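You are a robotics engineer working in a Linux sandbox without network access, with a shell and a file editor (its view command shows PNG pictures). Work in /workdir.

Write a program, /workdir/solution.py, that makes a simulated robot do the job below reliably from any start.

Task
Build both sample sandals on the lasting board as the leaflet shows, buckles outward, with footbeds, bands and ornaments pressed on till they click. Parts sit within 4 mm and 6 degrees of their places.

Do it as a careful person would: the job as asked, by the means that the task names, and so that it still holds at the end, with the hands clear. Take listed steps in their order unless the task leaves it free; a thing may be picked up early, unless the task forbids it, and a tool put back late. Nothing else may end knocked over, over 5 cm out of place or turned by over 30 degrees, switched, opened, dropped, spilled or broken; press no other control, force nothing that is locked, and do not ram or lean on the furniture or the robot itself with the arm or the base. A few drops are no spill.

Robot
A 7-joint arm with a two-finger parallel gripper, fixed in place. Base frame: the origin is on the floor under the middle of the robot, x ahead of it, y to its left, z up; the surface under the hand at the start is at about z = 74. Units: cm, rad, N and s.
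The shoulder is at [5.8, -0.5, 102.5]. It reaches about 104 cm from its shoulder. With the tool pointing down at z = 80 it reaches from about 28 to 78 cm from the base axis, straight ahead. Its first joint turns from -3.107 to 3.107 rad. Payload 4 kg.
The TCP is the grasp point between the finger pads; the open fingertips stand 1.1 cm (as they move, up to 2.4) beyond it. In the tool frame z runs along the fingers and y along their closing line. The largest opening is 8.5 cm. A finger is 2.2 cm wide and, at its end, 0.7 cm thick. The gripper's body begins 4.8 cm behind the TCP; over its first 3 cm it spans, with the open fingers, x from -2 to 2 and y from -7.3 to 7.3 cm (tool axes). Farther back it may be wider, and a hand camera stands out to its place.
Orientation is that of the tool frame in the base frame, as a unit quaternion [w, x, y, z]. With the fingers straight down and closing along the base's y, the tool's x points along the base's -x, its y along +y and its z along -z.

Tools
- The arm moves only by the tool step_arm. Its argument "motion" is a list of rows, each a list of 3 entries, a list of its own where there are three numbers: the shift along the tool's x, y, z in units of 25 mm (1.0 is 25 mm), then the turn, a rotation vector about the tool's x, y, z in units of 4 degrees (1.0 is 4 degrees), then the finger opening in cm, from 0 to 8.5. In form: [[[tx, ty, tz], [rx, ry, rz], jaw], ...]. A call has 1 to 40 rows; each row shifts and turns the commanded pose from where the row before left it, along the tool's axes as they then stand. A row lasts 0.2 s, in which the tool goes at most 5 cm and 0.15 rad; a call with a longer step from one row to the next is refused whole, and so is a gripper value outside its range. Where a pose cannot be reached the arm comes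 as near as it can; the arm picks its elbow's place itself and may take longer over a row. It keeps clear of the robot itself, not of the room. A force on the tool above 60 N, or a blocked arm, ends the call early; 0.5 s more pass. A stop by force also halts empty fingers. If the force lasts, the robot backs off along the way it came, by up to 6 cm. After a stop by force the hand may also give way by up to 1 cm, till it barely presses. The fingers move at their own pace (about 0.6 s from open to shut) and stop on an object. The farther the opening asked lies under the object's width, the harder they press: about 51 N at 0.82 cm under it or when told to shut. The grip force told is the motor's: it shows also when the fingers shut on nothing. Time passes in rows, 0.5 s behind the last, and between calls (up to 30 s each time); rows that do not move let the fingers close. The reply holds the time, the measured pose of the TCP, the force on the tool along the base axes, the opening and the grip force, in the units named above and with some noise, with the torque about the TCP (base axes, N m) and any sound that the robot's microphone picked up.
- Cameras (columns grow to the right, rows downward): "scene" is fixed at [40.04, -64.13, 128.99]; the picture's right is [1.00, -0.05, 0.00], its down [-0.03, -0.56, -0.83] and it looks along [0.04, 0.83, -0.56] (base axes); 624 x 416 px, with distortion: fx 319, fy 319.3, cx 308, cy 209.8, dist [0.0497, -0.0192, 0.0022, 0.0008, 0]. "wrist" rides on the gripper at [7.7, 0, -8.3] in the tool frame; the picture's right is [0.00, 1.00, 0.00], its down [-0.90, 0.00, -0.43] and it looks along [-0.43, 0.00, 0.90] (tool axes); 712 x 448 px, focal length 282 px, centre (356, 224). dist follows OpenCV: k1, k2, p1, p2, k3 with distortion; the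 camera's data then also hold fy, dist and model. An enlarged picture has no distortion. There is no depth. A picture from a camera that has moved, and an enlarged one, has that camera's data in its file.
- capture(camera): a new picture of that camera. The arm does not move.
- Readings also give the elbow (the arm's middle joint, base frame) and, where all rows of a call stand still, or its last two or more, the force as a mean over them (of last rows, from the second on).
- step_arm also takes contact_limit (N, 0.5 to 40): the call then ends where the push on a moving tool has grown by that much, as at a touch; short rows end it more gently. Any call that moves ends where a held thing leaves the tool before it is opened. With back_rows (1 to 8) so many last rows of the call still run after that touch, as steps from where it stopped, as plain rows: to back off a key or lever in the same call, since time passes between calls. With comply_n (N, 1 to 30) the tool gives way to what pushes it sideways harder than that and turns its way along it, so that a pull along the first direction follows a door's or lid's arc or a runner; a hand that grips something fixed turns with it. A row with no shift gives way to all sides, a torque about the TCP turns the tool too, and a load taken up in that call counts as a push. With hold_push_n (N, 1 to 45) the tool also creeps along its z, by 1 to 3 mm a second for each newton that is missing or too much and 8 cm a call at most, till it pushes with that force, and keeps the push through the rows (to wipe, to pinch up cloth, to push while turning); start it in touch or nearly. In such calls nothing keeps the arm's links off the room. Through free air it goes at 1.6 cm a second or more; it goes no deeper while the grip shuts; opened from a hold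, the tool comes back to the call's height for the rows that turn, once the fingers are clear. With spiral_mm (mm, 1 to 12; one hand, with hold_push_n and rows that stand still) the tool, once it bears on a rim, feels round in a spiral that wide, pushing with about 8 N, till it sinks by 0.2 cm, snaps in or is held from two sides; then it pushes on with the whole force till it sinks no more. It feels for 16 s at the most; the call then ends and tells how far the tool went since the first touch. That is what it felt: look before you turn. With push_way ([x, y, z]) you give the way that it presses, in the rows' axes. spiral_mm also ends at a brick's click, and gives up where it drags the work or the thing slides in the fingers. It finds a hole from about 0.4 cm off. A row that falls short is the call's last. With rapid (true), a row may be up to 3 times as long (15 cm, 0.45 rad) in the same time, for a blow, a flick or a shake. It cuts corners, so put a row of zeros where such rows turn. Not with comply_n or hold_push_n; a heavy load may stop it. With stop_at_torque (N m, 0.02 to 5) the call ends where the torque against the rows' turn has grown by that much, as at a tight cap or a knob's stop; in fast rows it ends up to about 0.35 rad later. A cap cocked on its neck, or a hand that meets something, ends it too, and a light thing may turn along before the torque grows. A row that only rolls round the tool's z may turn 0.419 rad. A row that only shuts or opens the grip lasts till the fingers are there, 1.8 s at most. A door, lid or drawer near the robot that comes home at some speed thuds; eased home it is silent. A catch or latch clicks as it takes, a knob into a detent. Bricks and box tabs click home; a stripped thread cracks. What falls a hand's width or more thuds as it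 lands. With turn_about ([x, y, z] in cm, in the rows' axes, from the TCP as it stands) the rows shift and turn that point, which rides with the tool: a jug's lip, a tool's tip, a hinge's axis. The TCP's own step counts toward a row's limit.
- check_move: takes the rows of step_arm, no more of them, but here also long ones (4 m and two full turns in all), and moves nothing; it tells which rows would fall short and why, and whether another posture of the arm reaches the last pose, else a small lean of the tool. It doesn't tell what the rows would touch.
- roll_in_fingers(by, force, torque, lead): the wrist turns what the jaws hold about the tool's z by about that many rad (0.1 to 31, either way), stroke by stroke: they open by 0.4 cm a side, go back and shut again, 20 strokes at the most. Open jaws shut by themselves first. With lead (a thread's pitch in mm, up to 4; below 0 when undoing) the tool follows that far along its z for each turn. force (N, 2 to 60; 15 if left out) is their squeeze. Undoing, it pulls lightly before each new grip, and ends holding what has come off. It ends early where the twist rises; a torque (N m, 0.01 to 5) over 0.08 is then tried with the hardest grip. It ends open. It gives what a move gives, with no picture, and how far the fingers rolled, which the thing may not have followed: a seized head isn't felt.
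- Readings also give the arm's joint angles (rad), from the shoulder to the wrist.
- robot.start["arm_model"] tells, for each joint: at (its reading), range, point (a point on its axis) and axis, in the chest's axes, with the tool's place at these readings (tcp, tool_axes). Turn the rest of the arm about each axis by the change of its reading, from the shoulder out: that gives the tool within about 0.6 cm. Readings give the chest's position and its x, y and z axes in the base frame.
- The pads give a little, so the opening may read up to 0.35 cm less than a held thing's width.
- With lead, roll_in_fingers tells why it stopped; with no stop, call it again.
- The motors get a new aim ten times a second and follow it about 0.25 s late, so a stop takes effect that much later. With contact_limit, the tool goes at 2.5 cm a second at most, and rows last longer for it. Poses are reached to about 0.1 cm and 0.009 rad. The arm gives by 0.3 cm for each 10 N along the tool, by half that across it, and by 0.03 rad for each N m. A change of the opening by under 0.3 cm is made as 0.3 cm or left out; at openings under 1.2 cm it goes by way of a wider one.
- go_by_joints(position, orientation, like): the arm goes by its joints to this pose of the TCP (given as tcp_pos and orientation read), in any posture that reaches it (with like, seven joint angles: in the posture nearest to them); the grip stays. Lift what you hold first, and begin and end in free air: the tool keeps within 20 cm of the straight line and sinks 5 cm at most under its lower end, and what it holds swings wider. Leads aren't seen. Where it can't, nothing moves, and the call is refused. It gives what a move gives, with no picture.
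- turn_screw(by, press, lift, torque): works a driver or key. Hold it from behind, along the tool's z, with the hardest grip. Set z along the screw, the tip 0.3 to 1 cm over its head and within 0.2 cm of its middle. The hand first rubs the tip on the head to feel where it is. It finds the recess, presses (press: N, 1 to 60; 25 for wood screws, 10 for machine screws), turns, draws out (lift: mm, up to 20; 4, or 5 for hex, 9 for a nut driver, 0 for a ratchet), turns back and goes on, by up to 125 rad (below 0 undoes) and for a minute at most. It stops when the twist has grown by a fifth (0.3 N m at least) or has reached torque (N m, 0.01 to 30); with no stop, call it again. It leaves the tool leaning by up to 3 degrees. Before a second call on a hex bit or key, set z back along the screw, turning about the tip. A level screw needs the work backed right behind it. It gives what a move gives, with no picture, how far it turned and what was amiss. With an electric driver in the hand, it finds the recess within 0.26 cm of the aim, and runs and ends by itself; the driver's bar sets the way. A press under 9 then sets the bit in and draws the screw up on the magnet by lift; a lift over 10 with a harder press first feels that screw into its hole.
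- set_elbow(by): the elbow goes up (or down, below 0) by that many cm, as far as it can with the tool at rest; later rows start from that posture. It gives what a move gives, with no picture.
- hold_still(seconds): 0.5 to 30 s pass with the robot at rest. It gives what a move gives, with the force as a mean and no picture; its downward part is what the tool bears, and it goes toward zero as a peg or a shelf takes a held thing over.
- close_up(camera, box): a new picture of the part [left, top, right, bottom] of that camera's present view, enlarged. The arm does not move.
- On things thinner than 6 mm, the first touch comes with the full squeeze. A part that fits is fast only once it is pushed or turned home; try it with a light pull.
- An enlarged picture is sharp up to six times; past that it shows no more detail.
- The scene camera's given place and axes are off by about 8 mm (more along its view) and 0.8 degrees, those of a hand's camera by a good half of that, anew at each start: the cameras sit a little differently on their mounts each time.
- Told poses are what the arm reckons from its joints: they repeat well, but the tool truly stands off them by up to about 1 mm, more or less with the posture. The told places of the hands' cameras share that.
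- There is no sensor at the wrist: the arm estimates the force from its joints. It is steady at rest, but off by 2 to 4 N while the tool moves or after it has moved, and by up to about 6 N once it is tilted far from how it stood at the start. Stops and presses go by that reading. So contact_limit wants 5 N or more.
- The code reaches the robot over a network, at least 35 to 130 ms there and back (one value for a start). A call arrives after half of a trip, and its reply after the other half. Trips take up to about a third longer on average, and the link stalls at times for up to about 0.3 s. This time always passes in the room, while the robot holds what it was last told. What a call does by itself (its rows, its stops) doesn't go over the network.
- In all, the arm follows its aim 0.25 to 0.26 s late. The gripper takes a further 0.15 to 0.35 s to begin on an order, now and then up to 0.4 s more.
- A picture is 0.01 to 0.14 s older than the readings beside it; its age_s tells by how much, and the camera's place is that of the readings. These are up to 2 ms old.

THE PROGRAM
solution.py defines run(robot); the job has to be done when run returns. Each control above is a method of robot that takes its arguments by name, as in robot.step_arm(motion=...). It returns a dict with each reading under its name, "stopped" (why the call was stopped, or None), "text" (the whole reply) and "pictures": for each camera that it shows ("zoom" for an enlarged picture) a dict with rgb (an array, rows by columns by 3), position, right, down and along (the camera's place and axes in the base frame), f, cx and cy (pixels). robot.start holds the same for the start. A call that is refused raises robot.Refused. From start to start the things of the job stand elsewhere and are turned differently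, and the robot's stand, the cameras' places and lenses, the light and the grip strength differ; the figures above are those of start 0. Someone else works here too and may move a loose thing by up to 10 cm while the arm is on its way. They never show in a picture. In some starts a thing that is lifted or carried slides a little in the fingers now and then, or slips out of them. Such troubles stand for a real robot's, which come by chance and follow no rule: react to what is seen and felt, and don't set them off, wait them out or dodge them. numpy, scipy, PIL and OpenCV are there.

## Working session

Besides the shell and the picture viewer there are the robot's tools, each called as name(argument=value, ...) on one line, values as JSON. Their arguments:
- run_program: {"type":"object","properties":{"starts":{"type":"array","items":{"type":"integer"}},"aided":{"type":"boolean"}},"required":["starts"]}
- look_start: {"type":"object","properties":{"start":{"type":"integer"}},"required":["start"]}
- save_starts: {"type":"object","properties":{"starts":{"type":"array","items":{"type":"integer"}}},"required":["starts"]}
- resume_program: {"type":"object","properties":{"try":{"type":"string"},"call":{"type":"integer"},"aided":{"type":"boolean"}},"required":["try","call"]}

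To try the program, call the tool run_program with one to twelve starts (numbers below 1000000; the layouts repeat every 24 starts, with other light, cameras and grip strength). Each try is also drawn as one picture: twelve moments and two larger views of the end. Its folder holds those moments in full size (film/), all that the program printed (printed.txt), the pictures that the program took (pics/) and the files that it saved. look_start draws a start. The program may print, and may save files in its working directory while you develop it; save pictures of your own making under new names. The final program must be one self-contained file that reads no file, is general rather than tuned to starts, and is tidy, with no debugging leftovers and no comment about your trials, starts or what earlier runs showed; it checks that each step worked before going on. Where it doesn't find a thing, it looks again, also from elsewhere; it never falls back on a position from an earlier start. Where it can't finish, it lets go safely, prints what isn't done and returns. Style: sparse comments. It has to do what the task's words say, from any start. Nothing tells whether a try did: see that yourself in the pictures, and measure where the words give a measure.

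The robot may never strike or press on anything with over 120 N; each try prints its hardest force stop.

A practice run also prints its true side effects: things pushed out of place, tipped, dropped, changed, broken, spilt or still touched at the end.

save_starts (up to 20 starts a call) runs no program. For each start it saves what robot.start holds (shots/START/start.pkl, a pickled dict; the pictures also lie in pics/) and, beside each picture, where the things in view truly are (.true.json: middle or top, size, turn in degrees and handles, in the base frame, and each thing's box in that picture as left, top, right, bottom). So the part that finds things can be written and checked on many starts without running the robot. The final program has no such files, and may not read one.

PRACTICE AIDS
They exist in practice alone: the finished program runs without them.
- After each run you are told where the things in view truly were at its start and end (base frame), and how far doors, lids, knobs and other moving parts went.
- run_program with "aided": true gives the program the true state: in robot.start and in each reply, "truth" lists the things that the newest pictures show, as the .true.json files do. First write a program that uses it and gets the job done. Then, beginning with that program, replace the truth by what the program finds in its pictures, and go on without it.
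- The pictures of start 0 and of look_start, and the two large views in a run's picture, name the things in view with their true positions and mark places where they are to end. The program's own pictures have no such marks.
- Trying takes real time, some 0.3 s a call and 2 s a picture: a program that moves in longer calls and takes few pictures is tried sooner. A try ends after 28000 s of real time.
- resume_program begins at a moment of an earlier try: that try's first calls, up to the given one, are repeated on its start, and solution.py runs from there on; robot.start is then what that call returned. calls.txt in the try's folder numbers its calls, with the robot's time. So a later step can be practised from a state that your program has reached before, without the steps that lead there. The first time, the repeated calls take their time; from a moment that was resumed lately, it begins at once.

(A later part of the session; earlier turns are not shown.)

```bash
cd /workdir; cat src/f_room.py src/g_eyes.py src/h_find.py
```

```text
# ---------------------------------------------------------------- keeping clear

CELL, EXTENT = 0.2, 125.0
MAST = np.array([-5.0, 16.0])


def box_points(box, step):
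    middle, half = box[:3], box[3:]
    points = grid(*(np.linspace(-1, 1, int(np.ceil(2 * h / step)) + 1) for h in half))
    return middle + points[(np.abs(points) == 1).sum(1) >= 2] * half


@functools.lru_cache(None)
def hand_points(gap):
    """Points over the hand in the tool frame, and how far each keeps above things."""
    boxes = hand_boxes(gap)
    fingers = np.vstack([box_points(box, 0.75) for box in boxes[[2, 3, 5, 6]]])
    housings = np.array([[8.3, 0, -9.7, 1.7, 1.3, 1.8], [-2.8, 0, -11, 2.8, 1.9, 2.5], [3.9, 0, -15.8, 3.9, 4.7, 1.8]])
    body = [box_points(box, 1.6) for box in [*boxes[[0, 1, 4, 7]], *housings]]
    body = np.vstack(body + [np.c_[circle(4.0, count=12), np.full(12, z)] for z in (-10, -14, -18)])
    return np.vstack([fingers, body]), np.r_[np.full(len(fingers), 0.03), np.full(len(body), 0.5)]


def cells(points):
    return np.clip(((points[..., :2] + EXTENT) / CELL).astype(np.int32), 0, int(2 * EXTENT / CELL) - 1)


class Room:
    """What stands about: heights over the table, the leaflet, the scene camera and the robot's mast."""

    def __init__(self, camera, leaflet=None, level=TABLE):
        self.camera, self.leaflet = camera, leaflet
        self.heights = np.full((int(2 * EXTENT / CELL),) * 2, level, np.float32)

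    def add(self, shape, T, margin=0.25):
        for low, high in shape.hulls:
            low, high = apply(T, low), apply(T, high)
            upright = abs(unit(high[0] - low[0])[2]) > 0.99
            self.fill(low[:, :2] if upright else hull_of(np.vstack([low, high])), max(*low[:, 2], *high[:, 2]), margin)

    def fill(self, outline, top, margin):
        corners = (outline + EXTENT) / CELL - 0.5
        low = np.maximum(corners.min(0) - margin / CELL - 1, 0).astype(int)
        high = (corners.max(0) + margin / CELL + 3).astype(int)
        patch = self.heights[low[1]:high[1], low[0]:high[0]]
        patch[swollen(drawn([corners - low], patch.shape), margin / CELL) & (patch < top)] = top

    def height(self, points):
        at = cells(points)
        return self.heights[at[..., 1], at[..., 0]]

    def to_leaflet(self, points):
        """Distance from the leaflet, or a little less."""
        if self.leaflet is None:
            return np.full(points.shape[:-1], 99.0)
        q = apply(inv(self.leaflet), points)
        along = unit(np.diff(LEAFLET_SIDE, axis=0))
        out = np.c_[along[:, 1], -along[:, 0]]
        across = (q[..., ::2] @ out.T - (LEAFLET_SIDE[:-1] * out).sum(1)).max(-1)
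        return np.hypot(np.maximum(across, 0), np.maximum(np.abs(q[..., 1]) - LEAFLET_WIDTH / 2, 0))

    def to_tall_things(self, points):
        return np.min([self.to_leaflet(points), np.linalg.norm(points - self.camera, axis=-1) - 4,
                       np.linalg.norm(points[..., :2] - MAST, axis=-1) - 4], 0)

    def arm_clearance(self, joints):
        elbow, wrist, tool = links(joints)
        palm = tool[..., :3, 3] - 12 * tool[..., :3, 2]
        clearance = np.inf
        for a, b, radius in ((SHOULDER + 0 * elbow, elbow, 4.7), (elbow, wrist, 4.6), (wrist, palm, 4.2)):
            axis = a[..., None, :] + np.linspace(0, 1, 18)[:, None] * (b - a)[..., None, :]
            clearance = np.minimum(clearance, self.to_tall_things(axis).min(-1) - radius)
        return np.minimum(clearance, (axis[..., 2] - self.height(axis)).min(-1) - 8)

    def hand_clearance(self, tools, gap, load=None):
        """Height to spare over things, and distance from the leaflet and the camera."""
        points, keep = hand_points(round(gap, 1))
        if load is not None:
            points, keep = np.vstack([points, load]), np.r_[keep, np.zeros(len(load))]
        over, beside = np.zeros((2, len(tools)))
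        for k in range(0, len(tools), 500):
            world = points @ np.swapaxes(tools[k:k + 500, :3, :3], 1, 2) + tools[k:k + 500, None, :3, 3]
            over[k:k + 500] = (world[..., 2] - self.height(world) - keep).min(1)
            beside[k:k + 500] = self.to_tall_things(world).min(1)
        return over, beside

    def allows(self, tools, gap, load=None, over=0.0, beside=1.0):
        """Which of the tool poses the arm reaches without touching anything."""
        joints, slack = joints_for(tools)
        good = slack > 0
        if good.any():
            good[good] = self.arm_clearance(joints[good]) > beside
        if good.any():
            above, away = self.hand_clearance(tools[good], gap, load)
            good[good] = (above > over) & (away > beside)
        return good

    def passable(self, start, goal, gap, load):
        """Whether the joints can go evenly from start to goal with room to spare."""
        count = int(np.abs(goal - start).max() / 0.04 + np.abs(goal - start)[:4].max() / 0.015) + 3
        joints = np.linspace(start, goal, count)
        tools = links(joints)[2]
        moved = np.abs(joints - start).max(1), np.abs(joints - goal).max(1)
        ease = np.clip(np.minimum(*moved) / 0.15, 0, 1)
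        for free, wanted in zip((self.arm_clearance(joints), *self.hand_clearance(tools, gap, load)), (1.8, 1.5, 1.8)):
            ends = np.where(moved[0] < moved[1], free[0], free[-1]) - 0.15
            if (free < np.minimum(ends, wanted) * (1 - ease) + wanted * ease).any():
                return False
        return True

    def route(self, start, goal, gap, load=None, trail=()):
        """Postures to pass through on the way to goal; trail holds those by which the arm has come."""
        def above(joints):
            tool = links(joints)[2]
            inward = unit((SHOULDER - tool[:3, 3]) * [1, 1, 0])
            for up, back in [(5, 0), (5, 4), (11, 0), (11, 8), (20, 0), (20, 12), (34, 5), (34, 18)]:
                raised, slack = joints_for(shift(*(up * Z + back * inward)) @ tool)
                if slack > -0.1:
                    yield raised
            for lift in (0.12, 0.3, 0.55):
                yield joints - lift * np.eye(7)[1]

        stops = [start, goal, *above(start), *above(goal), *trail]
        for stop in stops[2:]:
            stops += [np.r_[stop[:6], end[6]] for end in (start, goal) if abs(end[6] - stop[6]) > 0.5]
        places = links(np.array(stops))[2][:, :3, 3]
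        costs = (12 + np.linalg.norm(places[:, None] - places, axis=2)
                 + 4 * np.abs(np.array(stops)[:, None] - stops).max(2))
        checked = set()
        while True:
            before = dijkstra(costs, indices=0, return_predecessors=True)[1]
            if before[1] < 0:
                raise Trouble('there is no free way for the arm')
            path = [1]
            while path[0] != 0:
                path.insert(0, before[path[0]])
            for leg in zip(path, path[1:]):
                if leg not in checked and not self.passable(stops[leg[0]], stops[leg[1]], gap, load):
                    costs[leg] = np.inf
                    break
                checked.add(leg)
            else:
                return [hop for a, b in zip(path, path[1:]) for hop in hops(stops[a], stops[b])]


def hops(start, goal):
    """Splits a move of the joints into pieces in which the tool keeps near a straight line."""
    places = links(np.linspace(start, goal, 11))[2][:, :3, 3]
    bulge = np.linalg.norm(places - np.linspace(places[0], places[-1], 11), axis=1).max()
    if bulge < 9 and places[:, 2].min() > places[[0, -1], 2].min() - 2.5:
        return [goal]
    middle = (start + goal) / 2
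    return hops(start, middle) + hops(middle, goal)


# ---------------------------------------------------------------- taking pictures

class Eyes:
    """The wrist camera: where to look from, and how it really sits on the hand."""

    def __init__(self, arm):
        self.arm, self.correction = arm, np.eye(4)
        self.lens = arm.robot.start['pictures']['wrist']
        self.size = np.array(self.lens['rgb'].shape[1::-1])
        self.mount = inv(arm.tool) @ told_camera(self.lens)

    def pixels(self, points):
        """Where points, given in the tool frame, appear in the whole picture."""
        q = apply(inv(self.mount @ self.correction), points)
        return self.lens['f'] * q[..., :2] / np.maximum(q[..., 2:], 0.1) + [self.lens['cx'], self.lens['cy']]

    def misses(self, points):
        """Which points, given in the tool frame, are out of the picture or behind the hand."""
        pixels = self.pixels(points)
        return behind_hand(self.mount[:3, 3], points, self.arm.gap) | ((pixels < 10) | (pixels > self.size - 10)).any(-1)

    def look(self, points=None):
        """A picture from here, enlarged on the points if there are any."""
        robot, zoom = self.arm.robot, 1
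        if points is not None:
            pixels = np.clip(self.pixels(apply(inv(self.arm.tool), points)), 0, self.size)
            low, high = pixels.min(0), pixels.max(0)
            zoom = min(5, *(self.size / (high - low + 1)))
        if zoom < 1.1:
            reply = robot.capture(camera='wrist')
        else:
            half = self.size / zoom / 2
            middle = np.clip((low + high) / 2, half, self.size - half)
            box = np.round(np.r_[middle - half, middle + half]).astype(int)
            reply = robot.close_up(camera='wrist', box=box.tolist())
        picture = reply['pictures']['wrist' if zoom < 1.1 else 'zoom']
        # The arm steers by its own reading of the TCP, but the picture tells its axes more finely.
        tool = pose((told_camera(picture) @ inv(self.mount))[:3, :3], self.arm.tool[:3, 3])
        return View(picture, tool, self.mount, self.correction, self.arm.gap)

    def viewpoint(self, room, points, distance, yaw=None, avoid=()):
        """A tool pose that shows the points from about that distance and, as far as may be, from above."""
        middle, mount = (points.min(0) + points.max(0)) / 2, self.mount
        yaws, pitch, row, far = grid(np.radians(range(0, 360, 15)), np.radians(range(-30, 51, 10)),
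                                     (-0.45, -0.25, 0.0), (1, 1.25, 1.6)).T
        R = pointing_down(yaws, pitch)
        rays = (R @ mount[:3, :3] @ unit(np.c_[0 * row, row, 1 + 0 * row])[..., None])[..., 0]
        eyes = middle - distance * far[:, None] * rays
        tools = pose(R, eyes - R @ mount[:3, 3])
        joints, slack = joints_for(tools)
        keep = (slack > 0) & (rays[:, 2] < -0.6)
        tools, joints, rays, eyes, yaws, far = (a[keep] for a in (tools, joints, rays, eyes, yaws, far))
        hidden = self.misses((points - tools[:, None, :3, 3]) @ tools[:, :3, :3])
        for share in (0.1, 0.2, 0.35, 0.5, 0.7):
            hidden |= room.to_leaflet(points + share * (eyes[:, None] - points)) <= 0
        cost = (10 * hidden.mean(1) + 4 * (1 + rays[:, 2]) + 1.5 * (far - 1)
                + 0.15 * np.abs(joints - self.arm.joints).max(1))
        if yaw is not None:
            cost += 1 - np.cos(yaws - yaw)
        for view in avoid:
            cost += 3 * np.exp(-np.linalg.norm(eyes - view.camera[:3, 3], axis=1) / 6)
        for some in np.array_split(np.argsort(cost), len(cost) // 100 + 1):
            good = some[room.allows(tools[some], self.arm.gap, over=2.0, beside=2.2)]
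            if len(good):
                return tools[good[0]]
        raise Trouble('there is no place to look from')

    def calibrate(self, views, shape, places):
        """Finds the camera's correction from views of one thing on the table; returns that thing's pose."""
        seen = [Edges(view, shape, place, 0.15) for view, place in zip(views, places)]
        found = [e.found(np.zeros(len(e.index)), 1.5) for e in seen]

        def misses(v):
            parts = [(e.moved(planar(*v[6:]), e.view.told @ twist(v[:6])) - target) * np.sqrt(weight) / e.scale
                     for e, (target, weight) in zip(seen, found)]
            return np.concatenate(parts + [0.1 * v[:3], 5 * v[3:6]])

        guess = np.r_[np.zeros(6), places[0][:2, 3], heading(places[0][:, 0])]
        v = least_squares(misses, guess, loss='soft_l1', f_scale=0.05).x
        self.correction = twist(v[:6])
        for view in views:
            view.camera = view.told @ self.correction
        return planar(*v[6:])


# ---------------------------------------------------------------- finding things
# Colours are (lightness, greenness, blueness) on a log scale, less those of the table.

TINTS = {'outsole': [(-0.42, -0.19, -0.54), (-0.67, -0.15, -0.05)],
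         'midsole': [(0.06, -0.07, -0.62), (0.6, -0.15, -0.06)],
         'footbed': [(0.14, -0.1, -0.57), (0.44, -0.11, -0.16)],
         'band': [(-0.49, -0.42, -0.58), (-0.48, -0.19, 0.31)],
         'concho': [(-0.45, 0.07, -0.89), (-0.12, -0.15, -0.02)],
         'flower': [(0.51, -0.14, -0.05), (0.19, 0.09, -0.95)]}
BOARD_TINT, RECESS_TINT, LAST_TINT = (0.3, -0.15, 0.03), (-0.25, -0.14, 0.19), (0.2, 0.15, -1.1)


def tint_of(part):
    return TINTS[part.kind.split()[-1]][part.side == RIGHT]


def tints(rgb):
    log = np.log(rgb + 6)
    red, green, blue = np.moveaxis(log, -1, 0)
    return np.stack([log.mean(-1), green - (red + blue) / 2, blue - red], -1)


def table_tint(views):
    colours = np.vstack([tints(view.rgb[::3, ::3]).reshape(-1, 3) for view in views])
    green = (colours[:, 1] > 0.09) & (np.abs(colours[:, 2]) < 0.4) & (colours[:, 0] > 3.7)
    if green.mean() < 0.02:
        raise Trouble('the table is not in view')
    return np.median(colours[green], 0)


def in_sight(view, room, points):
    """Which points the view shows, steeply enough and clear of the leaflet."""
    rays = view.camera[:3, 3] - points
    seen = view.shows(points) & (unit(rays)[..., 2] > 0.5)
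    for share in np.linspace(0, 1, 30):
        seen &= room.to_leaflet(points + share * rays) > 1.0
    return seen


class Chart:
    """A view redrawn on a level plane around a point."""

    def __init__(self, view, room, table, middle, half, scale):
        self.view, self.scale, self.z, self.origin = view, scale, middle[2], middle[:2] - half
        count = 4 * int(half * scale / 2)
        self.points = self.places(grid(np.arange(count), np.arange(count))[:, ::-1]).reshape(count, count, 3)
        seen = in_sight(view, room, self.points[2::4, 2::4])
        self.seen = cv2.resize(seen.astype(np.float32), (count, count)) > 0.99
        self.colours = tints(view.sample(view.project(self.points))) - table
        _, green, blue = np.moveaxis(self.colours, -1, 0)
        self.bare = self.seen & (green > -0.06) & (blue > -0.3) & (blue < 0.15)
        if self.bare.sum() > 20 * scale ** 2:
            self.colours[..., 0] -= np.percentile(self.colours[self.bare, 0], 60)

    def places(self, pixels):
        return np.c_[self.origin + (pixels + 0.5) / self.scale, np.full(len(pixels), self.z)]

    def pixels(self, points):
        """Where the camera sees points on the plane."""
        eye = self.view.camera[:3, 3]
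        flat = eye + (points - eye) * (self.z - eye[2]) / np.minimum(points[..., 2:] - eye[2], -1)
        return (flat[..., :2] - self.origin) * self.scale - 0.5

    def like(self, tint):
        return np.clip(2.5 - np.linalg.norm((self.colours - tint) / (0.25, 0.04, 0.08), axis=-1), 0, 1) * self.seen

    def outlines(self, hulls, T):
        faces = []
        for hull in hulls:
            low, high = (self.pixels(apply(T, ring)) for ring in hull)
            faces += [low, high, *np.stack([low, high, np.roll(high, 1, 0), np.roll(low, 1, 0)], 1)]
        return faces

    def mask(self, hulls, T):
        return drawn(self.outlines(hulls, T), self.seen.shape) > 0

    def blobs(self, mask, least, most=np.inf):
        """The pixels of each patch whose area lies in the given range."""
        _, labels, stats, _ = cv2.connectedComponentsWithStats(mask.astype(np.uint8))
        areas = stats[:, cv2.CC_STAT_AREA] / self.scale ** 2
        return [labels == k for k in range(1, len(areas)) if least < areas[k] < most]

    def matches(self, evidence, hulls, poses, rim, within=None):
        """For each pose: how well the outline can be slid onto the evidence, and the pose that gives."""
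        found = []
        for T in poses:
            outlines = self.outlines(hulls, T)
            corners = np.vstack(outlines)
            low = np.floor(corners.min(0) - rim * self.scale - 1)
            size = np.ceil(corners.max(0) + rim * self.scale + 2 - low).astype(int)
            inside = drawn([outline - low for outline in outlines], size[::-1])
            around = swollen(drawn([hull_of(corners - low)], size[::-1]), rim * self.scale)
            hit, near = (cv2.filter2D(evidence.astype(np.float32), -1, kernel.astype(np.float32),
                                      borderType=cv2.BORDER_CONSTANT) for kernel in (inside, around))
            score = 2 * hit / (inside.sum() + near) * (1 if within is None else within)
            at = np.unravel_index(score.argmax(), score.shape)[::-1]
            found.append((score.max(), shift(*(at - size // 2 - low) / self.scale) @ T))
        return sorted(found, key=lambda match: -match[0])


def fit_level(views, shape, guess, play, angle, others=(), search=True):
    """Like fit, for a thing that can only slide and turn on a level surface."""
    middle = shape.points.mean(0)
    return fit(views, shape, guess, [play, play, 0.02, 0.001, 0.001, angle], pose(guess[:3, :3].T, middle), others, search)


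def fit_any_height(view, shape, guess, play):
    """Like fit_level, with a camera whose place along its view is not yet known."""
    best, ray = (guess, 0), unit(guess[:3, 3] - view.camera[:3, 3])
    for depth in (0, 0.7, -0.7, 1.4, -1.4, 2.1, -2.1):
        with contextlib.suppress(Trouble):
            found = fit([view], shape, shift(*depth * ray) @ guess, [play, play, 0.5, 0.01, 0.01, 0.045 * play])
            best = max(best, found, key=lambda other: other[1])
        if best[1] > 0.9:
            break
    return best


def spot_board(chart, shape):
    """The board's pose if the chart shows it."""
    hulls = [[np.c_[outline, np.full(len(outline), BOARD_TOP)]] * 2 for outline in recesses()]
    poses = [planar(*chart.view.camera[:2, 3], yaw) for yaw in np.radians(range(0, 360, 5))]
    fits = []
    for score, T in chart.matches(chart.like(RECESS_TINT), hulls, poses, 1.0)[:1]:
        if score > 0.5:
            fits = [fit_any_height(chart.view, shape, T @ planar(0, 0, yaw, 0), 1.5) for yaw in (0, np.pi)]
    T, share = max(fits, key=lambda found: found[1], default=(None, 0))
    return T if share > 0.45 else None


def spot_sole(chart, free, part, twin=None):
    """How well the chart shows the sole, and where. twin is the sole of like colour and outline, if there is one."""
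    evidence = chart.like(tint_of(part)) * free
    poses = [planar(*chart.view.camera[:2, 3], yaw) for yaw in np.radians(range(0, 360, 6))]
    for _ in range(2):
        if evidence.sum() < 70 * chart.scale ** 2:
            break
        score, guess = chart.matches(evidence, part.shape.hulls[:1], poses, 0.6)[0]
        if score < 0.65:
            break
        with contextlib.suppress(Trouble):
            T, share = max((fit_level([chart.view], part.shape, guess @ planar(0, 0, yaw, 0), 1.2, 0.08)
                            for yaw in (0, np.pi)), key=lambda found: found[1])
            if share > 0.5 and (twin is None or darkness(chart.view, part, T) > darkness(chart.view, twin, T)):
                return score + share, T
        evidence = evidence * ~chart.mask(part.shape.hulls, guess)
    return 0, None


def darkness(view, part, T):
    """How much darker than the rest of its top a sole is where its holes or slots should be."""
    holes = ([(x, 0) for x in PEGS] if part.kind == 'midsole' else
             [(x, part.side * y + leg) for x, y, half, _, _ in BANDS.values() for leg in (-half, half)])
    points = apply(T, np.c_[holes, np.full(len(holes), 0.9)][:, None] + grid((0, 1.9), (0,), (0,)))
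    light = tints(view.sample(view.project(points)))[view.shows(points).all(1), :, 0]
    return np.median(light[:, 1] - light[:, 0]) if len(light) else 0


def buckle_righted(view, part, T):
    """The pose T of a part; for a buckle band turned half round if the buckle shows on the other leg."""
    if part.kind != 'buckle band':
        return T
    other = T @ pose(HALF_TURN)
    this_leg, other_leg = (support([view], part.shape, place, marks=True) for place in (T, other))
    log('buckle', round(this_leg, 2), round(other_leg, 2))  #DEV
    return other if other_leg > this_leg + 0.1 else T


def identify(chart, evidence, place, parts):
    """Which of the small parts lies at the place, how, and how well that fits."""
    within = np.linalg.norm(chart.points - place, axis=-1) < 3.5
    guesses, fits = [], []
    for part in {part.kind: part for part in parts}.values():
        for rest in part.rests[:3 if part.kind in BANDS else 1]:
            span = 360 // len(part.symmetries) if rest[2, 2] > 0.9 else 360
            poses = [planar(*place[:2], yaw) @ rest for yaw in np.radians(range(0, span, 10))]
            guesses.append((*chart.matches(evidence, part.shape.hulls, poses, 0.7, within)[0], part))
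    for score, guess, part in guesses:
        if score > max(0.5, max(other[0] for other in guesses) - 0.2):
            with contextlib.suppress(Trouble):
                T, share = fit_level([chart.view], part.shape, guess, 0.4, 0.15)
                trim = support([chart.view], part.shape, T, marks=True) if part.kind in BANDS else 0.5
                fits += [(score + 2 * share + 0.4 * trim, T, share, part.kind, part.shape)] * int(share > 0.4)
    if not fits:
        return None, None, 0
    _, T, share, kind, shape = max(fits, key=lambda found: found[0])
    blue = np.median(chart.colours[chart.mask(shape.hulls, T), 2])
    side = LEFT if {'concho': blue < -0.35, 'flower': blue > -0.45}.get(kind, blue < -0.02) else RIGHT
    return next((part for part in parts if (part.kind, part.side) == (kind, side)), None), T, share
```

```bash
cd /workdir; cat src/hh_fallen.py src/i_bench.py
```

```text
# ---------------------------------------------------------------- finding a part that has fallen

def hue_gap(colours, tint):
    """How far colours are from the tint, or from a deeper shade of it."""
    seen, hue = (np.subtract(colour, BOARD_TINT)[..., 1:] * (2.5, 1) for colour in (colours, tint))
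    depth = np.clip(seen @ hue / (hue @ hue), 1, 2)
    return np.linalg.norm(seen - depth[..., None] * hue, axis=-1)


class Clues:
    """What a chart shows of a part's colour, and of edges, that the known things do not account for.

    things: the shape, pose and colour of each known thing, the low ones first.
    """

    def __init__(self, chart, part, things):
        self.chart, scale, tint = chart, chart.scale, tint_of(part)
        tolerance = 0.1 + 0.35 * hue_gap(BOARD_TINT, tint)
        alike, lines = np.zeros((2, *chart.seen.shape), np.uint8)
        for shape, T, other in things:
            outlines = chart.outlines(shape.hulls, T)
            alike[drawn(outlines, alike.shape) > 0] = hue_gap(other, tint) < 1.3 * tolerance
            cv2.polylines(lines, [np.round(outline).astype(np.int32) for outline in outlines], True, 1)
        alike, clear = swollen(alike, 0.3 * scale), ~swollen(~chart.seen, 0.3 * scale)
        coloured = cv2.medianBlur((hue_gap(chart.colours, tint) < tolerance).astype(np.uint8), 3) > 0
        edges = cv2.Canny(np.clip(128 + 100 * chart.colours, 0, 255).astype(np.uint8), 30, 70) > 0
        edges &= clear & ~swollen(lines, 0.25 * scale)
        signs = coloured & clear & (~alike | swollen(edges, 0.15 * scale))
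        self.density = cv2.GaussianBlur(signs.astype(np.float32), (0, 0), part.size / 4 * scale)
        self.blind = (coloured & alike) | ~clear
        self.to_signs, self.to_edges = (cv2.distanceTransform((~mask).astype(np.uint8), cv2.DIST_L2, 3) / scale
                                        for mask in (signs, edges))

    def at(self, image, points):
        pixels = np.clip((self.chart.pixels(points) + 0.5).astype(np.int32), 0, len(image) - 1)
        return image[pixels[..., 1], pixels[..., 0]]

    def peaks(self):
        """Places where signs of the part gather, and how densely."""
        highest = (self.density > 0.06) & (self.density == cv2.dilate(self.density, np.ones((9, 9))))
        return list(zip(self.chart.points[highest], self.density[highest]))

    def agreement(self, blur):
        colour, edge = (1 / (1 + (distance / blur) ** 2) for distance in (self.to_signs, self.to_edges))
        return np.maximum(colour, 0.6 * self.blind) + edge


def likely_poses(clues, ground, part, place, count=320):
    """Tumbles the part about the place till it agrees with the clues; returns the best of the different outcomes."""
    random, shape, size = np.random.default_rng(0), part.shape, part.size
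    middle = shape.points.mean(0)
    some = random.permutation(np.flatnonzero(~shape.marks & ~shape.smooth))[:80]
    points, faces = shape.points[some] - middle, (shape.faces_a[some], shape.faces_b[some])
    R = Rotation.from_quat(random.normal(size=(count, 4))).as_matrix()
    p = place + random.normal(0, size / 12, (count, 3))
    # Some of the trials keep to the ways in which the part rests on a level surface.
    level = np.arange(24 * len(part.rests)).reshape(-1, 24)
    R[level] = turn(Z, np.radians(range(0, 360, 15))) @ np.array(part.rests)[:, None, :3, :3]

    def rating(R, p, images):
        world = points @ np.swapaxes(R, 1, 2) + p[:, None]
        total = -np.clip((ground.height(world) - world[..., 2]).max(1) - 0.1, 0, 1)
        for c, image in zip(clues, images):
            eye = ((c.chart.view.camera[:3, 3] - p)[:, None] @ R)[:, 0]
            facing = (eye @ faces[0].T > 0) | (eye @ faces[1].T > 0)
            total += (c.at(image, world) * facing).sum(1) / (facing.sum(1) + 1) / len(clues)
        return total

    for blur in np.geomspace(size / 10, 0.08, 4):
        images = [c.agreement(blur) for c in clues]
        score = rating(R, p, images)
        for _ in range(70):
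            moves, turns = random.normal(size=(2, count, 3)) * random.uniform(0.1, 1.2, (2, count, 1)) * blur
            turns[level, :2] = 0
            new_R, new_p = Rotation.from_rotvec(turns * 2.5 / size).as_matrix() @ R, p + moves
            new_score = rating(new_R, new_p, images)
            better = new_score > score
            R[better], p[better], score[better] = new_R[better], new_p[better], new_score[better]
    outcomes = pose(R, p) @ shift(*-middle)
    poses = [outcomes[group[score[group].argmax()]] for group in level]
    for T in outcomes[np.argsort(-score)[:120]]:
        if len(poses) < len(level) + 4 and all(mismatch(part, T, other).max() > 0.4 for other in poses):
            poses.append(T)
    return poses


def mismatch(part, A, B):
    """How far apart two poses of a part are at most: sideways, and in height."""
    errors = [np.abs(apply(A, part.points) - apply(B @ turned, part.points)) for turned in part.symmetries]
    return np.array(min((np.linalg.norm(error[:, :2], axis=1).max(), error[:, 2].max()) for error in errors))


def spot_fallen(clues, ground, part, place, others):
    """The pose of a part that may lie any way round near the place, and how well it fits."""
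    views, size = [c.chart.view for c in clues], part.size
    across = np.arange(-3 - size / 4, 3.1 + size / 4, 0.3)
    spots = grid(place[0] + across, place[1] + across, np.arange(TABLE + 0.5, TABLE + 10, 0.3))
    density = np.sort([c.at(c.density, spots) for c in clues], 0)[:-1].prod(0)
    density *= np.abs(spots[:, 2] - ground.height(spots) - 1.5) < 3
    middle = shift(*part.shape.points.mean(0))
    other_way = OVERTURNED @ shift(z=0.3) if part.kind in ORNAMENTS else pose(HALF_TURN)
    fits = [(None, 0, 0)]
    for guess in likely_poses(clues, ground, part, spots[density.argmax()]):
        for T in [guess, guess @ other_way][:1 + (part.kind in (*ORNAMENTS, 'buckle band'))]:
            with contextlib.suppress(Trouble):
                T = fit(views, part.shape, T, [0.2] * 3 + [0.4 / size] * 3, middle, others)[0]
                centre = (T @ middle)[:3, 3]
                if centre[2] < ground.height(centre) - 0.15 or part.kind in THICKNESS and T[2, 2] < 0:
                    continue
                # Each view sees it a little elsewhere.
                alone = [fit([view], part.shape, T, [0.1] * 3 + [0.01] * 3, middle, others, False) for view in views]
                share = np.mean([share for _, share in alone])
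                marks = np.mean([support([view], part.shape, S, others, True) for view, (S, _) in zip(views, alone)])
                fits.append((T, share, share + 0.5 * marks))
    log('fallen', *[(round(T[2, 2], 2), round(a, 2), round(b, 2)) for T, a, b in sorted(fits[1:], key=lambda f: -f[2])[:6]])  #DEV
    return max(fits, key=lambda found: found[2])[:2]


# ---------------------------------------------------------------- the bench

LEAFLET_BEFORE_BOARD = 20.8
LAST_HEIGHT, TALLEST = 8.0, 27.0
SWING = 0.45


def patch(T, xs, ys):
    """Points over a rectangle of the plane of T."""
    return apply(T, grid(np.linspace(*xs, 5), np.linspace(*ys, 5), (0,)))


def clumps(points, size):
    """Splits points into groups no bigger than size."""
    while len(points) > 15:
        end = points[np.linalg.norm(points - points.mean(0), axis=1).argmax()]
        near = np.linalg.norm(points - end, axis=1) < size
        yield points[near]
        points = points[~near]


def narrow_end(points):
    """The heading in which a long patch of centred points tapers."""
    axis = np.linalg.eigh(points.T @ points)[1][:, -1]
    return heading(axis * np.sum((points @ axis) ** 3))


class Bench:
    """Keeps track of what lies where, and moves the arm between it."""

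    def __init__(self, robot):
        self.arm = Arm(robot)
        self.eyes = Eyes(self.arm)
        self.camera = np.array(robot.start['pictures']['scene']['position'])
        self.parts, self.board_shape, self.last_shape = make_parts(), board_shape(), last_shape()
        self.board = self.leaflet = self.table = self.edge = None
        self.lasts, self.trail = [], []
        self.in_hand = self.held = self.grasp = self.width = self.picked_at = None
        self.grip_seen = False

    def room(self, without=None):
        if self.edge is None:
            return Room(self.camera, self.leaflet, TABLE + (TALLEST if self.leaflet is None else LAST_HEIGHT))
        room = Room(self.camera, self.leaflet)
        room.heights[drawn([(hull_of((self.edge[:, None] + circle(12)).reshape(-1, 2)) + EXTENT) / CELL],
                           room.heights.shape) == 0] = TABLE + TALLEST
        room.add(self.board_shape, self.board)
        for place in self.lasts:
            room.add(self.last_shape, shift(z=1) @ place, 1.0)
        for part in self.parts:
            if part not in (without, self.in_hand) and part.pose is not None:
                room.add(part.shape, part.pose)
        return room

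    def load(self):
        """Points of the held part in the tool frame; until it has been seen, a sole may have swung either way."""
        if self.in_hand is None:
            return None
        swings = (-SWING, 0, SWING) if self.in_hand.kind in THICKNESS and not self.grip_seen else (0,)
        pinch = shift(z=fingertip(self.arm.gap))
        return np.vstack([apply(pinch @ pose(turn(Y, swing)) @ inv(pinch) @ self.held, self.in_hand.points) for swing in swings])

    def go(self, target):
        arm = self.arm
        for joints in self.room().route(arm.joints, joints_for(target)[0], arm.gap, self.load(), self.trail[-2:]):
            self.trail.append(arm.joints)
            if arm.swing(joints):
                raise Trouble(f'the arm stopped on its way: {arm.stopped}')

    def look_at(self, points, distance, **wishes):
        self.go(self.eyes.viewpoint(self.room(), points, distance, **wishes))
        return self.eyes.look(points)

    def chart(self, view, middle, half, scale):
        return Chart(view, Room(self.camera, self.leaflet), self.table, np.r_[middle[:2], TABLE + 1], half, scale)

    def find_board(self):
        self.arm.glide(shift(z=max(2, TABLE + TALLEST + 9 - self.arm.tool[2, 3])) @ self.arm.tool, OPEN)
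        start = heading(self.arm.tool[:3, 3] - SHOULDER)
        ways = np.r_[np.clip(start, -2.4, 0.6), np.arange(1.2, -2.8, -0.5)]
        for way in [ways[0], *sorted(ways[1:], key=lambda other: abs(other - start))]:
            with contextlib.suppress(Trouble):
                view = self.look_at(patch(planar(*SHOULDER[:2], way), (45, 80), (-40, 40)), 48, yaw=way)
                self.table = table_tint([view])
                self.board = spot_board(self.chart(view, view.camera[:3, 3], 60, 2), self.board_shape)
                if self.board is not None:
                    self.board = planar(*self.board[:2, 3], heading(self.board[:, 0]))
                    return
        raise Trouble('the lasting board was not found')

    def find_leaflet(self, views):
        """The leaflet stands before the board; its edges tell exactly where."""
        shape, usual = leaflet_shape(), self.board @ shift(-LEAFLET_BEFORE_BOARD)
        best = usual, 0.5
        for play, angle in ((1.5, 0.03), (5, 0.12), (11, 0.25)):
            with contextlib.suppress(Trouble):
                found = fit_level(views, shape, usual, play, angle)
                best = max(best, found, key=lambda other: other[1])
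            if best[1] > 0.7:
                break
        self.leaflet = best[0]

    def calibrate(self, views):
        for yaw, distance in ((0, 24), (1.6, 27), (-1.6, 27), (2.5, 30)):
            views.append(self.look_at(patch(self.board @ shift(z=BOARD_TOP), (-13, 13), (-11, 11)), distance,
                                      yaw=heading(self.board[:, 0]) + yaw))
        for play in (1.5, 0.25):
            fits = [fit_any_height(view, self.board_shape, self.board, play) for view in views]
            good = [(view, place) for view, (place, share) in zip(views, fits) if share > 0.6]
            if len(good) < 3:
                raise Trouble('the lasting board was not seen well enough')
            self.board = self.eyes.calibrate([view for view, _ in good], self.board_shape, [place for _, place in good])
            for view in views:
                view.camera = view.told @ self.eyes.correction

    def carry_along(self, move, side=None):
        """Notes that one sandal, or else the board with both, is seen to have moved."""
        for part in self.parts:
            if part.done and side in (None, part.side):
                part.pose = move @ part.pose
        if side is None:
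            self.board = move @ self.board

    def check_board(self):
        """Looks whether the board has been pushed; returns the view."""
        view = self.look_at(patch(self.board, (-18, 22), (-20, 20)), 42)
        for play, angle in ((0.5, 0.02), (4, 0.15), (11, 0.4)):
            place, share = fit_level([view], self.board_shape, self.board, play, angle, self.around(None))
            log('board', tw(inv(self.board) @ place), round(share, 2))  #DEV
            if share > 0.6:
                if apart(place, self.board)[0] > 0.3 or apart(place, self.board)[1] > 0.02:
                    self.carry_along(place @ inv(self.board))
                break
        return view

    def overview(self, across):
        return self.look_at(patch(self.board, (-40, 26), (across - 21, across + 21)), 48)

    def get_bearings(self):
        self.find_board()
        middle = self.look_at(patch(self.board, (-26, 14), (-24, 24)), 48)
        self.find_leaflet([middle])
        sides = [self.overview(across) for across in (-38, 38)]
        self.calibrate([middle])
        views = [middle, *sides]
        for view in views:
            view.camera = view.told @ self.eyes.correction
        self.find_leaflet(views)
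        self.map_table(views)
        self.sweep(views)
        checkpoint(self, 'survey')  #DEV

    def survey(self):
        if self.edge is not None: return  #DEV
        for tries_left in (2, 1, 0):
            try:
                return self.get_bearings()
            except Trouble:
                if not tries_left:
                    raise

    def map_table(self, views):
        """Finds the table's outline and the lasts on it."""
        charts = [self.chart(view, self.board[:3, 3], 80, 3) for view in views]
        bare = cv2.erode(np.any([chart.bare & (np.abs(chart.colours[..., 0]) < 0.6) for chart in charts], 0).astype(np.uint8),
                         np.ones((3, 3)))
        self.edge = hull_of(charts[0].points[max(charts[0].blobs(bare, 100), key=np.sum)])
        found = []
        for chart in charts:
            yellow = chart.seen & (chart.colours[..., 2] < -0.75) & (chart.colours[..., 1] > 0) & self.on_table(chart)
            for blob in chart.blobs(yellow, 30):
                middle = chart.points[blob].mean(0)
                poses = [planar(*middle[:2], narrow_end(chart.points[blob] - middle) + yaw)
                         for yaw in np.radians(range(-18, 19, 6))]
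                found.append(chart.matches(blob, self.last_shape.hulls, poses, 1.0)[0])
        self.lasts = []
        for _, place in sorted(found, key=lambda match: -match[0]):
            if all(apart(place, other)[0] > 7 for other in self.lasts):
                self.lasts.append(place)

    def on_table(self, chart):
        return drawn([(self.edge - chart.origin) * chart.scale - 0.5], chart.seen.shape) > 0

    def unexplained(self, chart, margin):
        """Where the chart shows the table, or something on it that is not yet known."""
        known = chart.mask(self.board_shape.hulls, self.board)
        for place in self.lasts:
            known |= swollen(chart.mask(self.last_shape.hulls, place), 0.4 * chart.scale)
        for part in self.parts:
            if part.pose is not None:
                known |= chart.mask(part.shape.hulls, part.pose)
        return chart.seen & self.on_table(chart) & ~swollen(known, margin * chart.scale)

    def lost(self, kinds):
        return [part for part in self.parts if part.pose is None and part.kind in kinds]

    def sweep(self, views, wanted=None):
        """Searches the views, and then the parts of the table that have been seen least, until no part is lost."""
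        spots = grid(np.arange(-110, 110, 3.0), np.arange(-110, 110, 3.0), (TABLE + 1,))
        room = self.room()
        inside = drawn([(self.edge + EXTENT) / CELL], room.heights.shape)[tuple(cells(spots).T[::-1])] > 0
        spots = spots[inside & (room.to_leaflet(spots) > 1) & (np.linalg.norm(spots - SHOULDER, axis=1) < 106)]
        near = np.linalg.norm(spots[:, None] - spots, axis=2) < 17
        doubt, fresh, tried = np.ones(len(spots)), views, []
        for _ in range(8):
            self.search(fresh)
            for view in fresh:
                if wanted and (wanted.pose is None or wanted.upset):
                    self.retrieve(wanted, view, tried)
            if all(part.pose is not None for part in self.parts):
                return
            for view in fresh:
                doubt[np.all([in_sight(view, room, spots + way) for way in grid((-2, 2), (-2, 2), (0,))], 0)] *= 0.1
            chosen = near[(near @ doubt).argmax()]
            chosen = chosen & (doubt > 0.5 * doubt[chosen].max())
            doubt[chosen] *= 0.5
            views, fresh = [*views], []
            with contextlib.suppress(Trouble):
                fresh.append(self.look_at(spots[chosen], 40, avoid=views))
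            views += fresh

    def search(self, views):
        """Finds the lost parts that the views show, going closer for the small ones."""
        charts = [self.chart(view, view.camera[:3, 3], 1.2 * (view.camera[2, 3] - TABLE), 2.5) for view in views]
        for part in self.lost(THICKNESS):
            twins = [other for other in self.parts if part.base and other.base and other.kind in THICKNESS
                     and other.side == part.side and other is not part]
            part.pose = max((spot_sole(chart, self.unexplained(chart, 0), part, *twins) for chart in charts),
                            key=lambda found: found[0], default=(0, None))[1]
        places = []
        for view in views:
            chart = self.chart(view, view.camera[:3, 3], 1.1 * (view.camera[2, 3] - TABLE), 5)
            odd = self.unexplained(chart, 0.7) & ~chart.bare & (cv2.erode(self.on_table(chart).astype(np.uint8), np.ones((9, 9))) > 0)
            for blob in chart.blobs(swollen(odd, 1), 2.5, 70):
                for points in clumps(chart.points[blob & odd], 8.5):
                    place = (points.min(0) + points.max(0)) / 2
                    places.append((unit(view.camera[:3, 3] - place)[2], place, points))
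        left = []
        for _, place, points in sorted(places, key=lambda found: -found[0]):
            if all(np.linalg.norm(place - other) > 2.5 for other, _ in left):
                left.append((place, points))
        while left and self.lost([*BANDS, *ORNAMENTS]):
            place, points = left.pop(np.argmin([np.linalg.norm(other - self.arm.tool[:3, 3]) for other, _ in left]))
            if not self.accounted_for(points):
                with contextlib.suppress(Trouble):
                    self.examine(place, np.linalg.norm(points - place, axis=1).max() + 2.5)

    def accounted_for(self, points):
        known = [apply(part.pose, part.points) for part in self.parts if part.pose is not None and part.kind not in THICKNESS]
        return bool(known) and (KDTree(np.vstack(known)[:, :2]).query(points[:, :2])[0] < 1.5).mean() > 0.8

    def examine(self, place, radius):
        """Looks closely at a place and notes the small parts there."""
        self.go(self.eyes.viewpoint(self.hands_high(), patch(shift(*place), *[(-radius, radius)] * 2), 27))
        chart = self.chart(self.eyes.look(patch(shift(*place), *[(-radius, radius)] * 2)), place, radius + 1, 10)
        for _ in range(3):
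            evidence = self.unexplained(chart, 0.1) & ~chart.bare
            blobs = chart.blobs(swollen(self.unexplained(chart, 0.5) & evidence, 2), 3.5)
            middles = [(chart.points[blob].min(0) + chart.points[blob].max(0)) / 2 for blob in blobs]
            for middle in sorted(middles, key=lambda other: np.linalg.norm(other - place)):
                if np.linalg.norm(middle - place) < radius - 1.5:
                    part, T, share = identify(chart, evidence, middle, [p for p in self.parts if p.kind not in THICKNESS])
                    log('identify', part and part.name, show(T), round(share, 2))  #DEV
                    if part is not None and not part.done and (part.pose is None or share > 0.72):
                        part.pose, part.upset = T, part.upset and share < 0.9
                        break
            else:
                return

    def clues(self, view, part, middle, half, scale):
        things = [(self.board_shape, self.board, BOARD_TINT), *((self.last_shape, T, LAST_TINT) for T in self.lasts)]
        things += [(other.shape, other.pose, tint_of(other if other.kind in THICKNESS else part))
                   for other in self.parts if other.pose is not None and other is not part]
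        chart = self.chart(view, middle, half, scale)
        chart.seen &= self.on_table(chart)
        return Clues(chart, part, things)

    def retrieve(self, part, view, tried):
        """Looks from several sides at what may be the part in the view, however and on whatever that lies."""
        eye = view.camera[:3, 3]
        peaks = self.clues(view, part, eye, 1.1 * (eye[2] - TABLE), 6).peaks()
        peaks.sort(key=lambda peak: -peak[1] * np.exp(-np.linalg.norm(peak[0] - eye) / 40))
        log('peaks', *[(p[:2].round(1).tolist(), round(float(d), 2)) for p, d in peaks[:6]])  #DEV
        limit = len(tried) + 4
        for place, _ in peaks:
            if len(tried) < limit and all(np.linalg.norm(place - other) > 3 for other in tried):
                tried.append(place)
                with contextlib.suppress(Trouble):
                    part.pose, part.upset = self.study(part, place), False
                    return

    def study(self, part, place):
        radius, clues = part.size / 2 + 3.5, []
        while len(clues) < 4:
            area = patch(shift(*place[:2], self.ground().height(place) + 1), *[(-radius, radius)] * 2)
            self.go(self.eyes.viewpoint(self.hands_high(), area, 20 + radius, avoid=[c.chart.view for c in clues]))
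            clues.append(self.clues(self.eyes.look(area), part, place, radius + 4, 12))
            if len(clues) == 1:
                peaks = [peak for peak in clues[0].peaks() if np.linalg.norm(peak[0] - place) < radius]
                if not peaks:
                    raise Trouble('nothing like it is there')
                place = max(peaks, key=lambda peak: peak[1])[0]
        ground = self.ground(part)
        found, share = spot_fallen(clues, ground, part, place, self.around(part))
        log('study', part.name, place.round(2).tolist(), [c.chart.view.call for c in clues], show(found), round(share, 2))  #DEV
        checkpoint(self, 'study')  #DEV
        if share < 0.58:
            raise Trouble('it is something else')
        return found

    def around(self, part):
        """The parts already on the sandals, which may hide this one."""
        return [(other.shape, other.pose) for other in self.parts if other.done and other is not part]

    def ground(self, without=None):
        """What a part can lie on: the table, the board and the soles, each a little smaller than it is."""
        room = Room(self.camera)
        room.add(self.board_shape, self.board, 0)
        for part in self.parts:
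            if part.kind in THICKNESS and part.pose is not None and part is not without:
                room.add(part.shape, part.pose, 0)
        room.heights = cv2.erode(room.heights, np.ones((5, 5)))
        return room

    def hands_high(self):
        """The room as it is while some parts may stand anywhere."""
        room = self.room()
        room.heights[room.heights < TABLE + TALLEST] += 6
        return room
```

```bash
cd /workdir; cat src/j_plan.py src/z_run.py
```

```text
# ---------------------------------------------------------------- choosing grasps

RISE = 6.5
REGRASP_COST = 2.0
PRESS_GAP = 0.8
THIN = 1.0


def opening(width):
    return min(OPEN, round(width + 1.4, 1))


def corner_heights(tools, widths):
    """How high the lowest corner of the gripping fingers is."""
    across, aside, along, height = np.moveaxis(tools[..., 2, :], -1, 0)
    return height + fingertip(widths - 0.2) * along - 1.1 * np.abs(across) - widths / 2 * np.abs(aside)


def reach_costs(part, places, lean_cost=1.0):
    """The cost of each grasp of the part at each place, as far as the arm and the surface under the part go."""
    tools = places[:, None] @ part.grasps
    floor = (places[:, 2, :3] @ part.points.T).min(1) + places[:, 2, 3]
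    fine = ((tools[..., 2, 2] < -0.47) & (np.abs(tools[..., 2, 1]) < 0.5)
            & (corner_heights(tools, part.widths) > floor[:, None] + 0.1)
            & (tools[..., 2, :] @ [10, 0, -7.9, 1] > TABLE + 0.6)
            & ((part.widths > THIN) | (np.abs(places[:, 2, :1]) > 0.9)))
    costs = np.full(fine.shape, np.inf)
    if fine.any():
        (low, slack), (high, more) = joints_for(tools[fine]), joints_for(shift(z=RISE) @ tools[fine])
        slack = np.where(np.abs(high - low).max(1) < 0.7, np.minimum(slack, more), -1)
        costs[fine] = np.where(slack > 0, 4 * np.maximum(0.25 - slack, 0), np.inf)
    return costs + part.costs + lean_cost * np.arccos(np.clip(-tools[..., 2, 2], -1, 1)) ** 2


def free_costs(room, part, place, lean_cost=1.0):
    """The cost of each grasp of the part at one place, infinite where the arm or the hand would touch something."""
    costs = reach_costs(part, place[None], lean_cost)[0]
    for width in np.unique(part.widths):
        some = np.isfinite(costs) & (part.widths == width)
        if some.any():
            tools = place @ part.grasps[some]
            snug = np.where(room.allows(tools, opening(width) + 0.8 * (opening(width) < 7.7)), 0, 0.3)
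            costs[some] += np.where(room.allows(tools, opening(width)), snug, np.inf)
    return costs


def elbow_room(room, edge):
    """For each cell of the table, how far away the nearest thing is."""
    taken = (room.heights > TABLE + 0.1) | (drawn([(edge + EXTENT) / CELL], room.heights.shape) == 0)
    foot = apply(room.leaflet, grid((1.5, LEAFLET_SIDE[-1, 0]), (-LEAFLET_WIDTH / 2, LEAFLET_WIDTH / 2), (0,)))
    taken |= drawn([(hull_of(foot) + EXTENT) / CELL], taken.shape) > 0
    return cv2.distanceTransform((~taken).astype(np.uint8), cv2.DIST_L2, 3) * CELL


def spare_places(room, part, edge):
    """Poses in which the part could be put down on the table for another grasp, and what each costs."""
    clear = elbow_room(room, edge)
    spots = grid(np.arange(-90, 90, 2.0), np.arange(-90, 90, 2.0), (0,))
    radius = np.linalg.norm(spots[:, :2] - SHOULDER[:2], axis=1)
    keep = (radius > 36) & (radius < 84) & (clear[tuple(cells(spots).T[::-1])] > 2.5)
    spots, radius = spots[keep], radius[keep]
    places, costs = [], []
    as_it_is = [part.set_down(part.pose[:3, :3])] * (part.kind not in THICKNESS and not part.lies_flat(part.pose))
    for rest, yaw in itertools.product(part.rests + as_it_is, np.radians(range(0, 360, 15))):
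        turned = planar(0, 0, yaw) @ rest
        at = cells(spots[:, None] + apply(turned, part.points[::2]))
        margin = clear[at[..., 1], at[..., 0]].min(1)
        cost = (np.exp(-margin / 2) + np.abs(radius - 56) / 60
                + np.linalg.norm(spots[:, :2] - part.pose[:2, 3], axis=1) / 150)
        cost[margin < 1.2] = np.inf
        for _ in range(10):
            if not np.isfinite(cost).any():
                break
            best = cost.argmin()
            places.append(shift(*spots[best]) @ turned)
            costs.append(cost[best])
            cost[np.linalg.norm(spots - spots[best], axis=1) < 8] = np.inf
    return np.array(places).reshape(-1, 4, 4), np.array(costs)


def plan_transfer(room, part, here, final, edge):
    """The first move on the cheapest way to the part's seat: a grasp, and where to put it down (None: on its seat).

    here and final are the costs of the grasps where the part lies and on its seat. With no way, the grasp is None.
    """
    if (here + final).min() < REGRASP_COST + final.min() + 0.7:
        return (here + final).argmin(), None
    if not np.isfinite(here).any() or not np.isfinite(final).any():
        return None, None
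    places, extra = spare_places(room, part, edge)
    there, checked = reach_costs(part, places)[:, part.twins].min(1), np.zeros(len(places), bool)
    for _ in range(400):
        holding, resting = [final], []
        for _ in range(3 * (len(places) > 0)):
            resting.append((there + holding[-1]).min(1) + extra + REGRASP_COST)
            holding.append((there + resting[-1][:, None]).min(0))
        totals = here + np.array(holding)
        stops, first = np.unravel_index(totals.argmin(), totals.shape)
        if np.isinf(totals.min()):
            break
        way, grasp = [], first
        for left in range(stops - 1, -1, -1):
            way.append((there[:, grasp] + resting[left]).argmin())
            grasp = (there[way[-1]] + holding[left]).argmin()
        if not way:
            return first, None
        if checked[way].all():
            turned = free_costs(room, part, places[way[0]])[part.twins[:, first]].argmin()
            return first, places[way[0]] @ part.symmetries[turned]
        for k in way:
            there[k], checked[k] = free_costs(room, part, places[k])[part.twins].min(0), True
    return None, None


def fingertip_poses(point, yaws):
    """Tool poses, upright ones first, that set the nearly shut fingertips on a point of a level surface."""
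    lean, yaw = grid(np.radians(sorted(range(-42, 61, 3), key=abs)), yaws).T
    R = pointing_down(yaw, lean)
    tools = pose(R, point + 1.1 * np.sign(lean)[:, None] * R[..., 0] - fingertip(PRESS_GAP) * R[..., 2])
    return tools[joints_for(tools)[1] > 0]


def first_allowed(room, tools, gap, moves, load=None):
    """The first of the tool poses from which each of the moves leads to a free pose."""
    for some in np.array_split(tools, len(tools) // 40 + 1):
        for move in moves:
            some = some[room.allows(shift(*move) @ some, gap, load)]
        if len(some):
            return some[0]
    return None


def dragged(part, spot, way):
    """The poses through which the part goes when a spot of it is dragged by way; it trails behind that spot."""
    middle = apply(part.pose, part.shape.points.mean(0))
    lever = np.linalg.norm((middle - spot)[:2])
    angle = (heading(spot - middle) - heading(way) + np.pi) % (2 * np.pi) - np.pi
    share = np.linspace(0, 1, 9)[1:]
    turned = (2 * np.arctan(np.tan(angle / 2) * np.exp(-share * np.linalg.norm(way) / lever)) - angle) * (lever > 2.5)
    return pose(turn(Z, turned), spot + share[:, None] * way) @ shift(*-spot) @ part.pose


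def plan_drag(room, part, final, edge, worst):
    """A tool pose on top of the part and a shift that drags it to where its grasp costs less than worst."""
    clear, alone = elbow_room(room, edge), Room(room.camera)
    alone.add(part.shape, part.pose)
    spots = apply(part.pose, grid((-7.2, 0, 4.5) if part.kind in THICKNESS else (0,), (0,), part.top[2:]))

    def margin(places):
        at = cells(part.points[::2] @ np.swapaxes(places[:, :3, :3], 1, 2) + places[:, None, :3, 3])
        return clear[at[..., 1], at[..., 0]].min(1)

    options, now = [], margin(part.pose[None])[0]
    for spot, yaw, length in itertools.product(spots, np.radians(range(0, 360, 20)), (5, 9, 14)):
        way = length * turn(Z, yaw) @ X
        places = dragged(part, spot, way)
        if margin(places).min() >= min(now - 0.2, 0.8) and margin(places)[-1] > 1.2:
            cost = (reach_costs(part, places[-1:])[0] + final).min()
            options.append((cost + length / 20 + np.exp(-margin(places)[-1] / 1.5), spot, way, places[-1]))
    for cost, spot, way, place in sorted(options, key=lambda option: option[0]):
        if cost < worst:
            tools = fingertip_poses(spot, heading(spot - SHOULDER) + np.radians(range(-90, 270, 30)))
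            tools = tools[alone.hand_clearance(shift(z=0.2) @ tools, PRESS_GAP)[0] > 0]
            tool = first_allowed(room, tools, PRESS_GAP, [0 * Z, RISE * Z, way / 2, way, way + 3 * Z])
            if tool is not None and (free_costs(room, part, place) + final).min() < worst:
                return tool, way
    return None


def plan_shove(room, part):
    """A tool pose beside the part and a shift that topples it or pushes it into the open."""
    points = apply(part.pose, part.shape.points)
    top = points[points[:, 2] > points[:, 2].max() - 0.5]
    alone = Room(room.camera)
    alone.add(part.shape, part.pose)
    ways = turn(Z, np.radians(range(0, 360, 15))) @ X
    paths = points + np.arange(1, 7)[:, None, None] * ways[:, None, None]
    blocked = ((room.height(paths) > paths[..., 2] + 0.3) | (room.to_leaflet(paths) < 1)).mean((1, 2))
    radius = np.linalg.norm((points.mean(0) + 4 * ways - SHOULDER)[:, :2], axis=1)
    face_down = ways @ part.pose[:3, 2] * (part.kind not in BANDS)
    costs = (6 * blocked + np.ptp(points @ ways.T, axis=0) / part.size + np.abs(radius - 56) / 15 + face_down
             + np.random.default_rng(part.shoves).uniform(0, 0.4 * part.shoves, len(ways)))
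    for way, run_up in itertools.product(ways[np.argsort(costs)], (2.0, 3.0, 4.5)):
        first = top[(top @ way).argmin()]
        spot = (first + top.mean(0)) / 2
        spot = np.r_[(spot - way * (run_up + (spot - first) @ way))[:2], top[:, 2].max() - 0.6]
        tools = fingertip_poses(spot, heading(way) + np.radians(range(0, 360, 45)))
        tools = tools[alone.hand_clearance(tools, PRESS_GAP)[0] > 0]
        way = way * (run_up + 2.5)
        tool = first_allowed(room, tools, PRESS_GAP, [0 * Z, way, way / 2, RISE * Z, way + RISE * Z])
        if tool is not None:
            return tool, way
    raise Trouble('it can neither be gripped nor pushed')


def run(robot):
    builder = begin(robot, Builder)  #DEV builder = Builder(robot)
    try:
        builder.survey()
        for part in builder.parts:
            builder.add(part)
        for part in builder.check():
            print(f'The {part.name} went on, but was not seen to sit right at the end.')
    except (Trouble, robot.Refused) as trouble:
        print(f'Stopped: {trouble}.')
    with contextlib.suppress(Trouble, robot.Refused):
        builder.stand_clear()
    missing = [part.name for part in builder.parts if not part.done]
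    print(f"Not done: {', '.join(missing)}." if missing else 'Both sandals are built.')
    dump(builder)  #DEV
```

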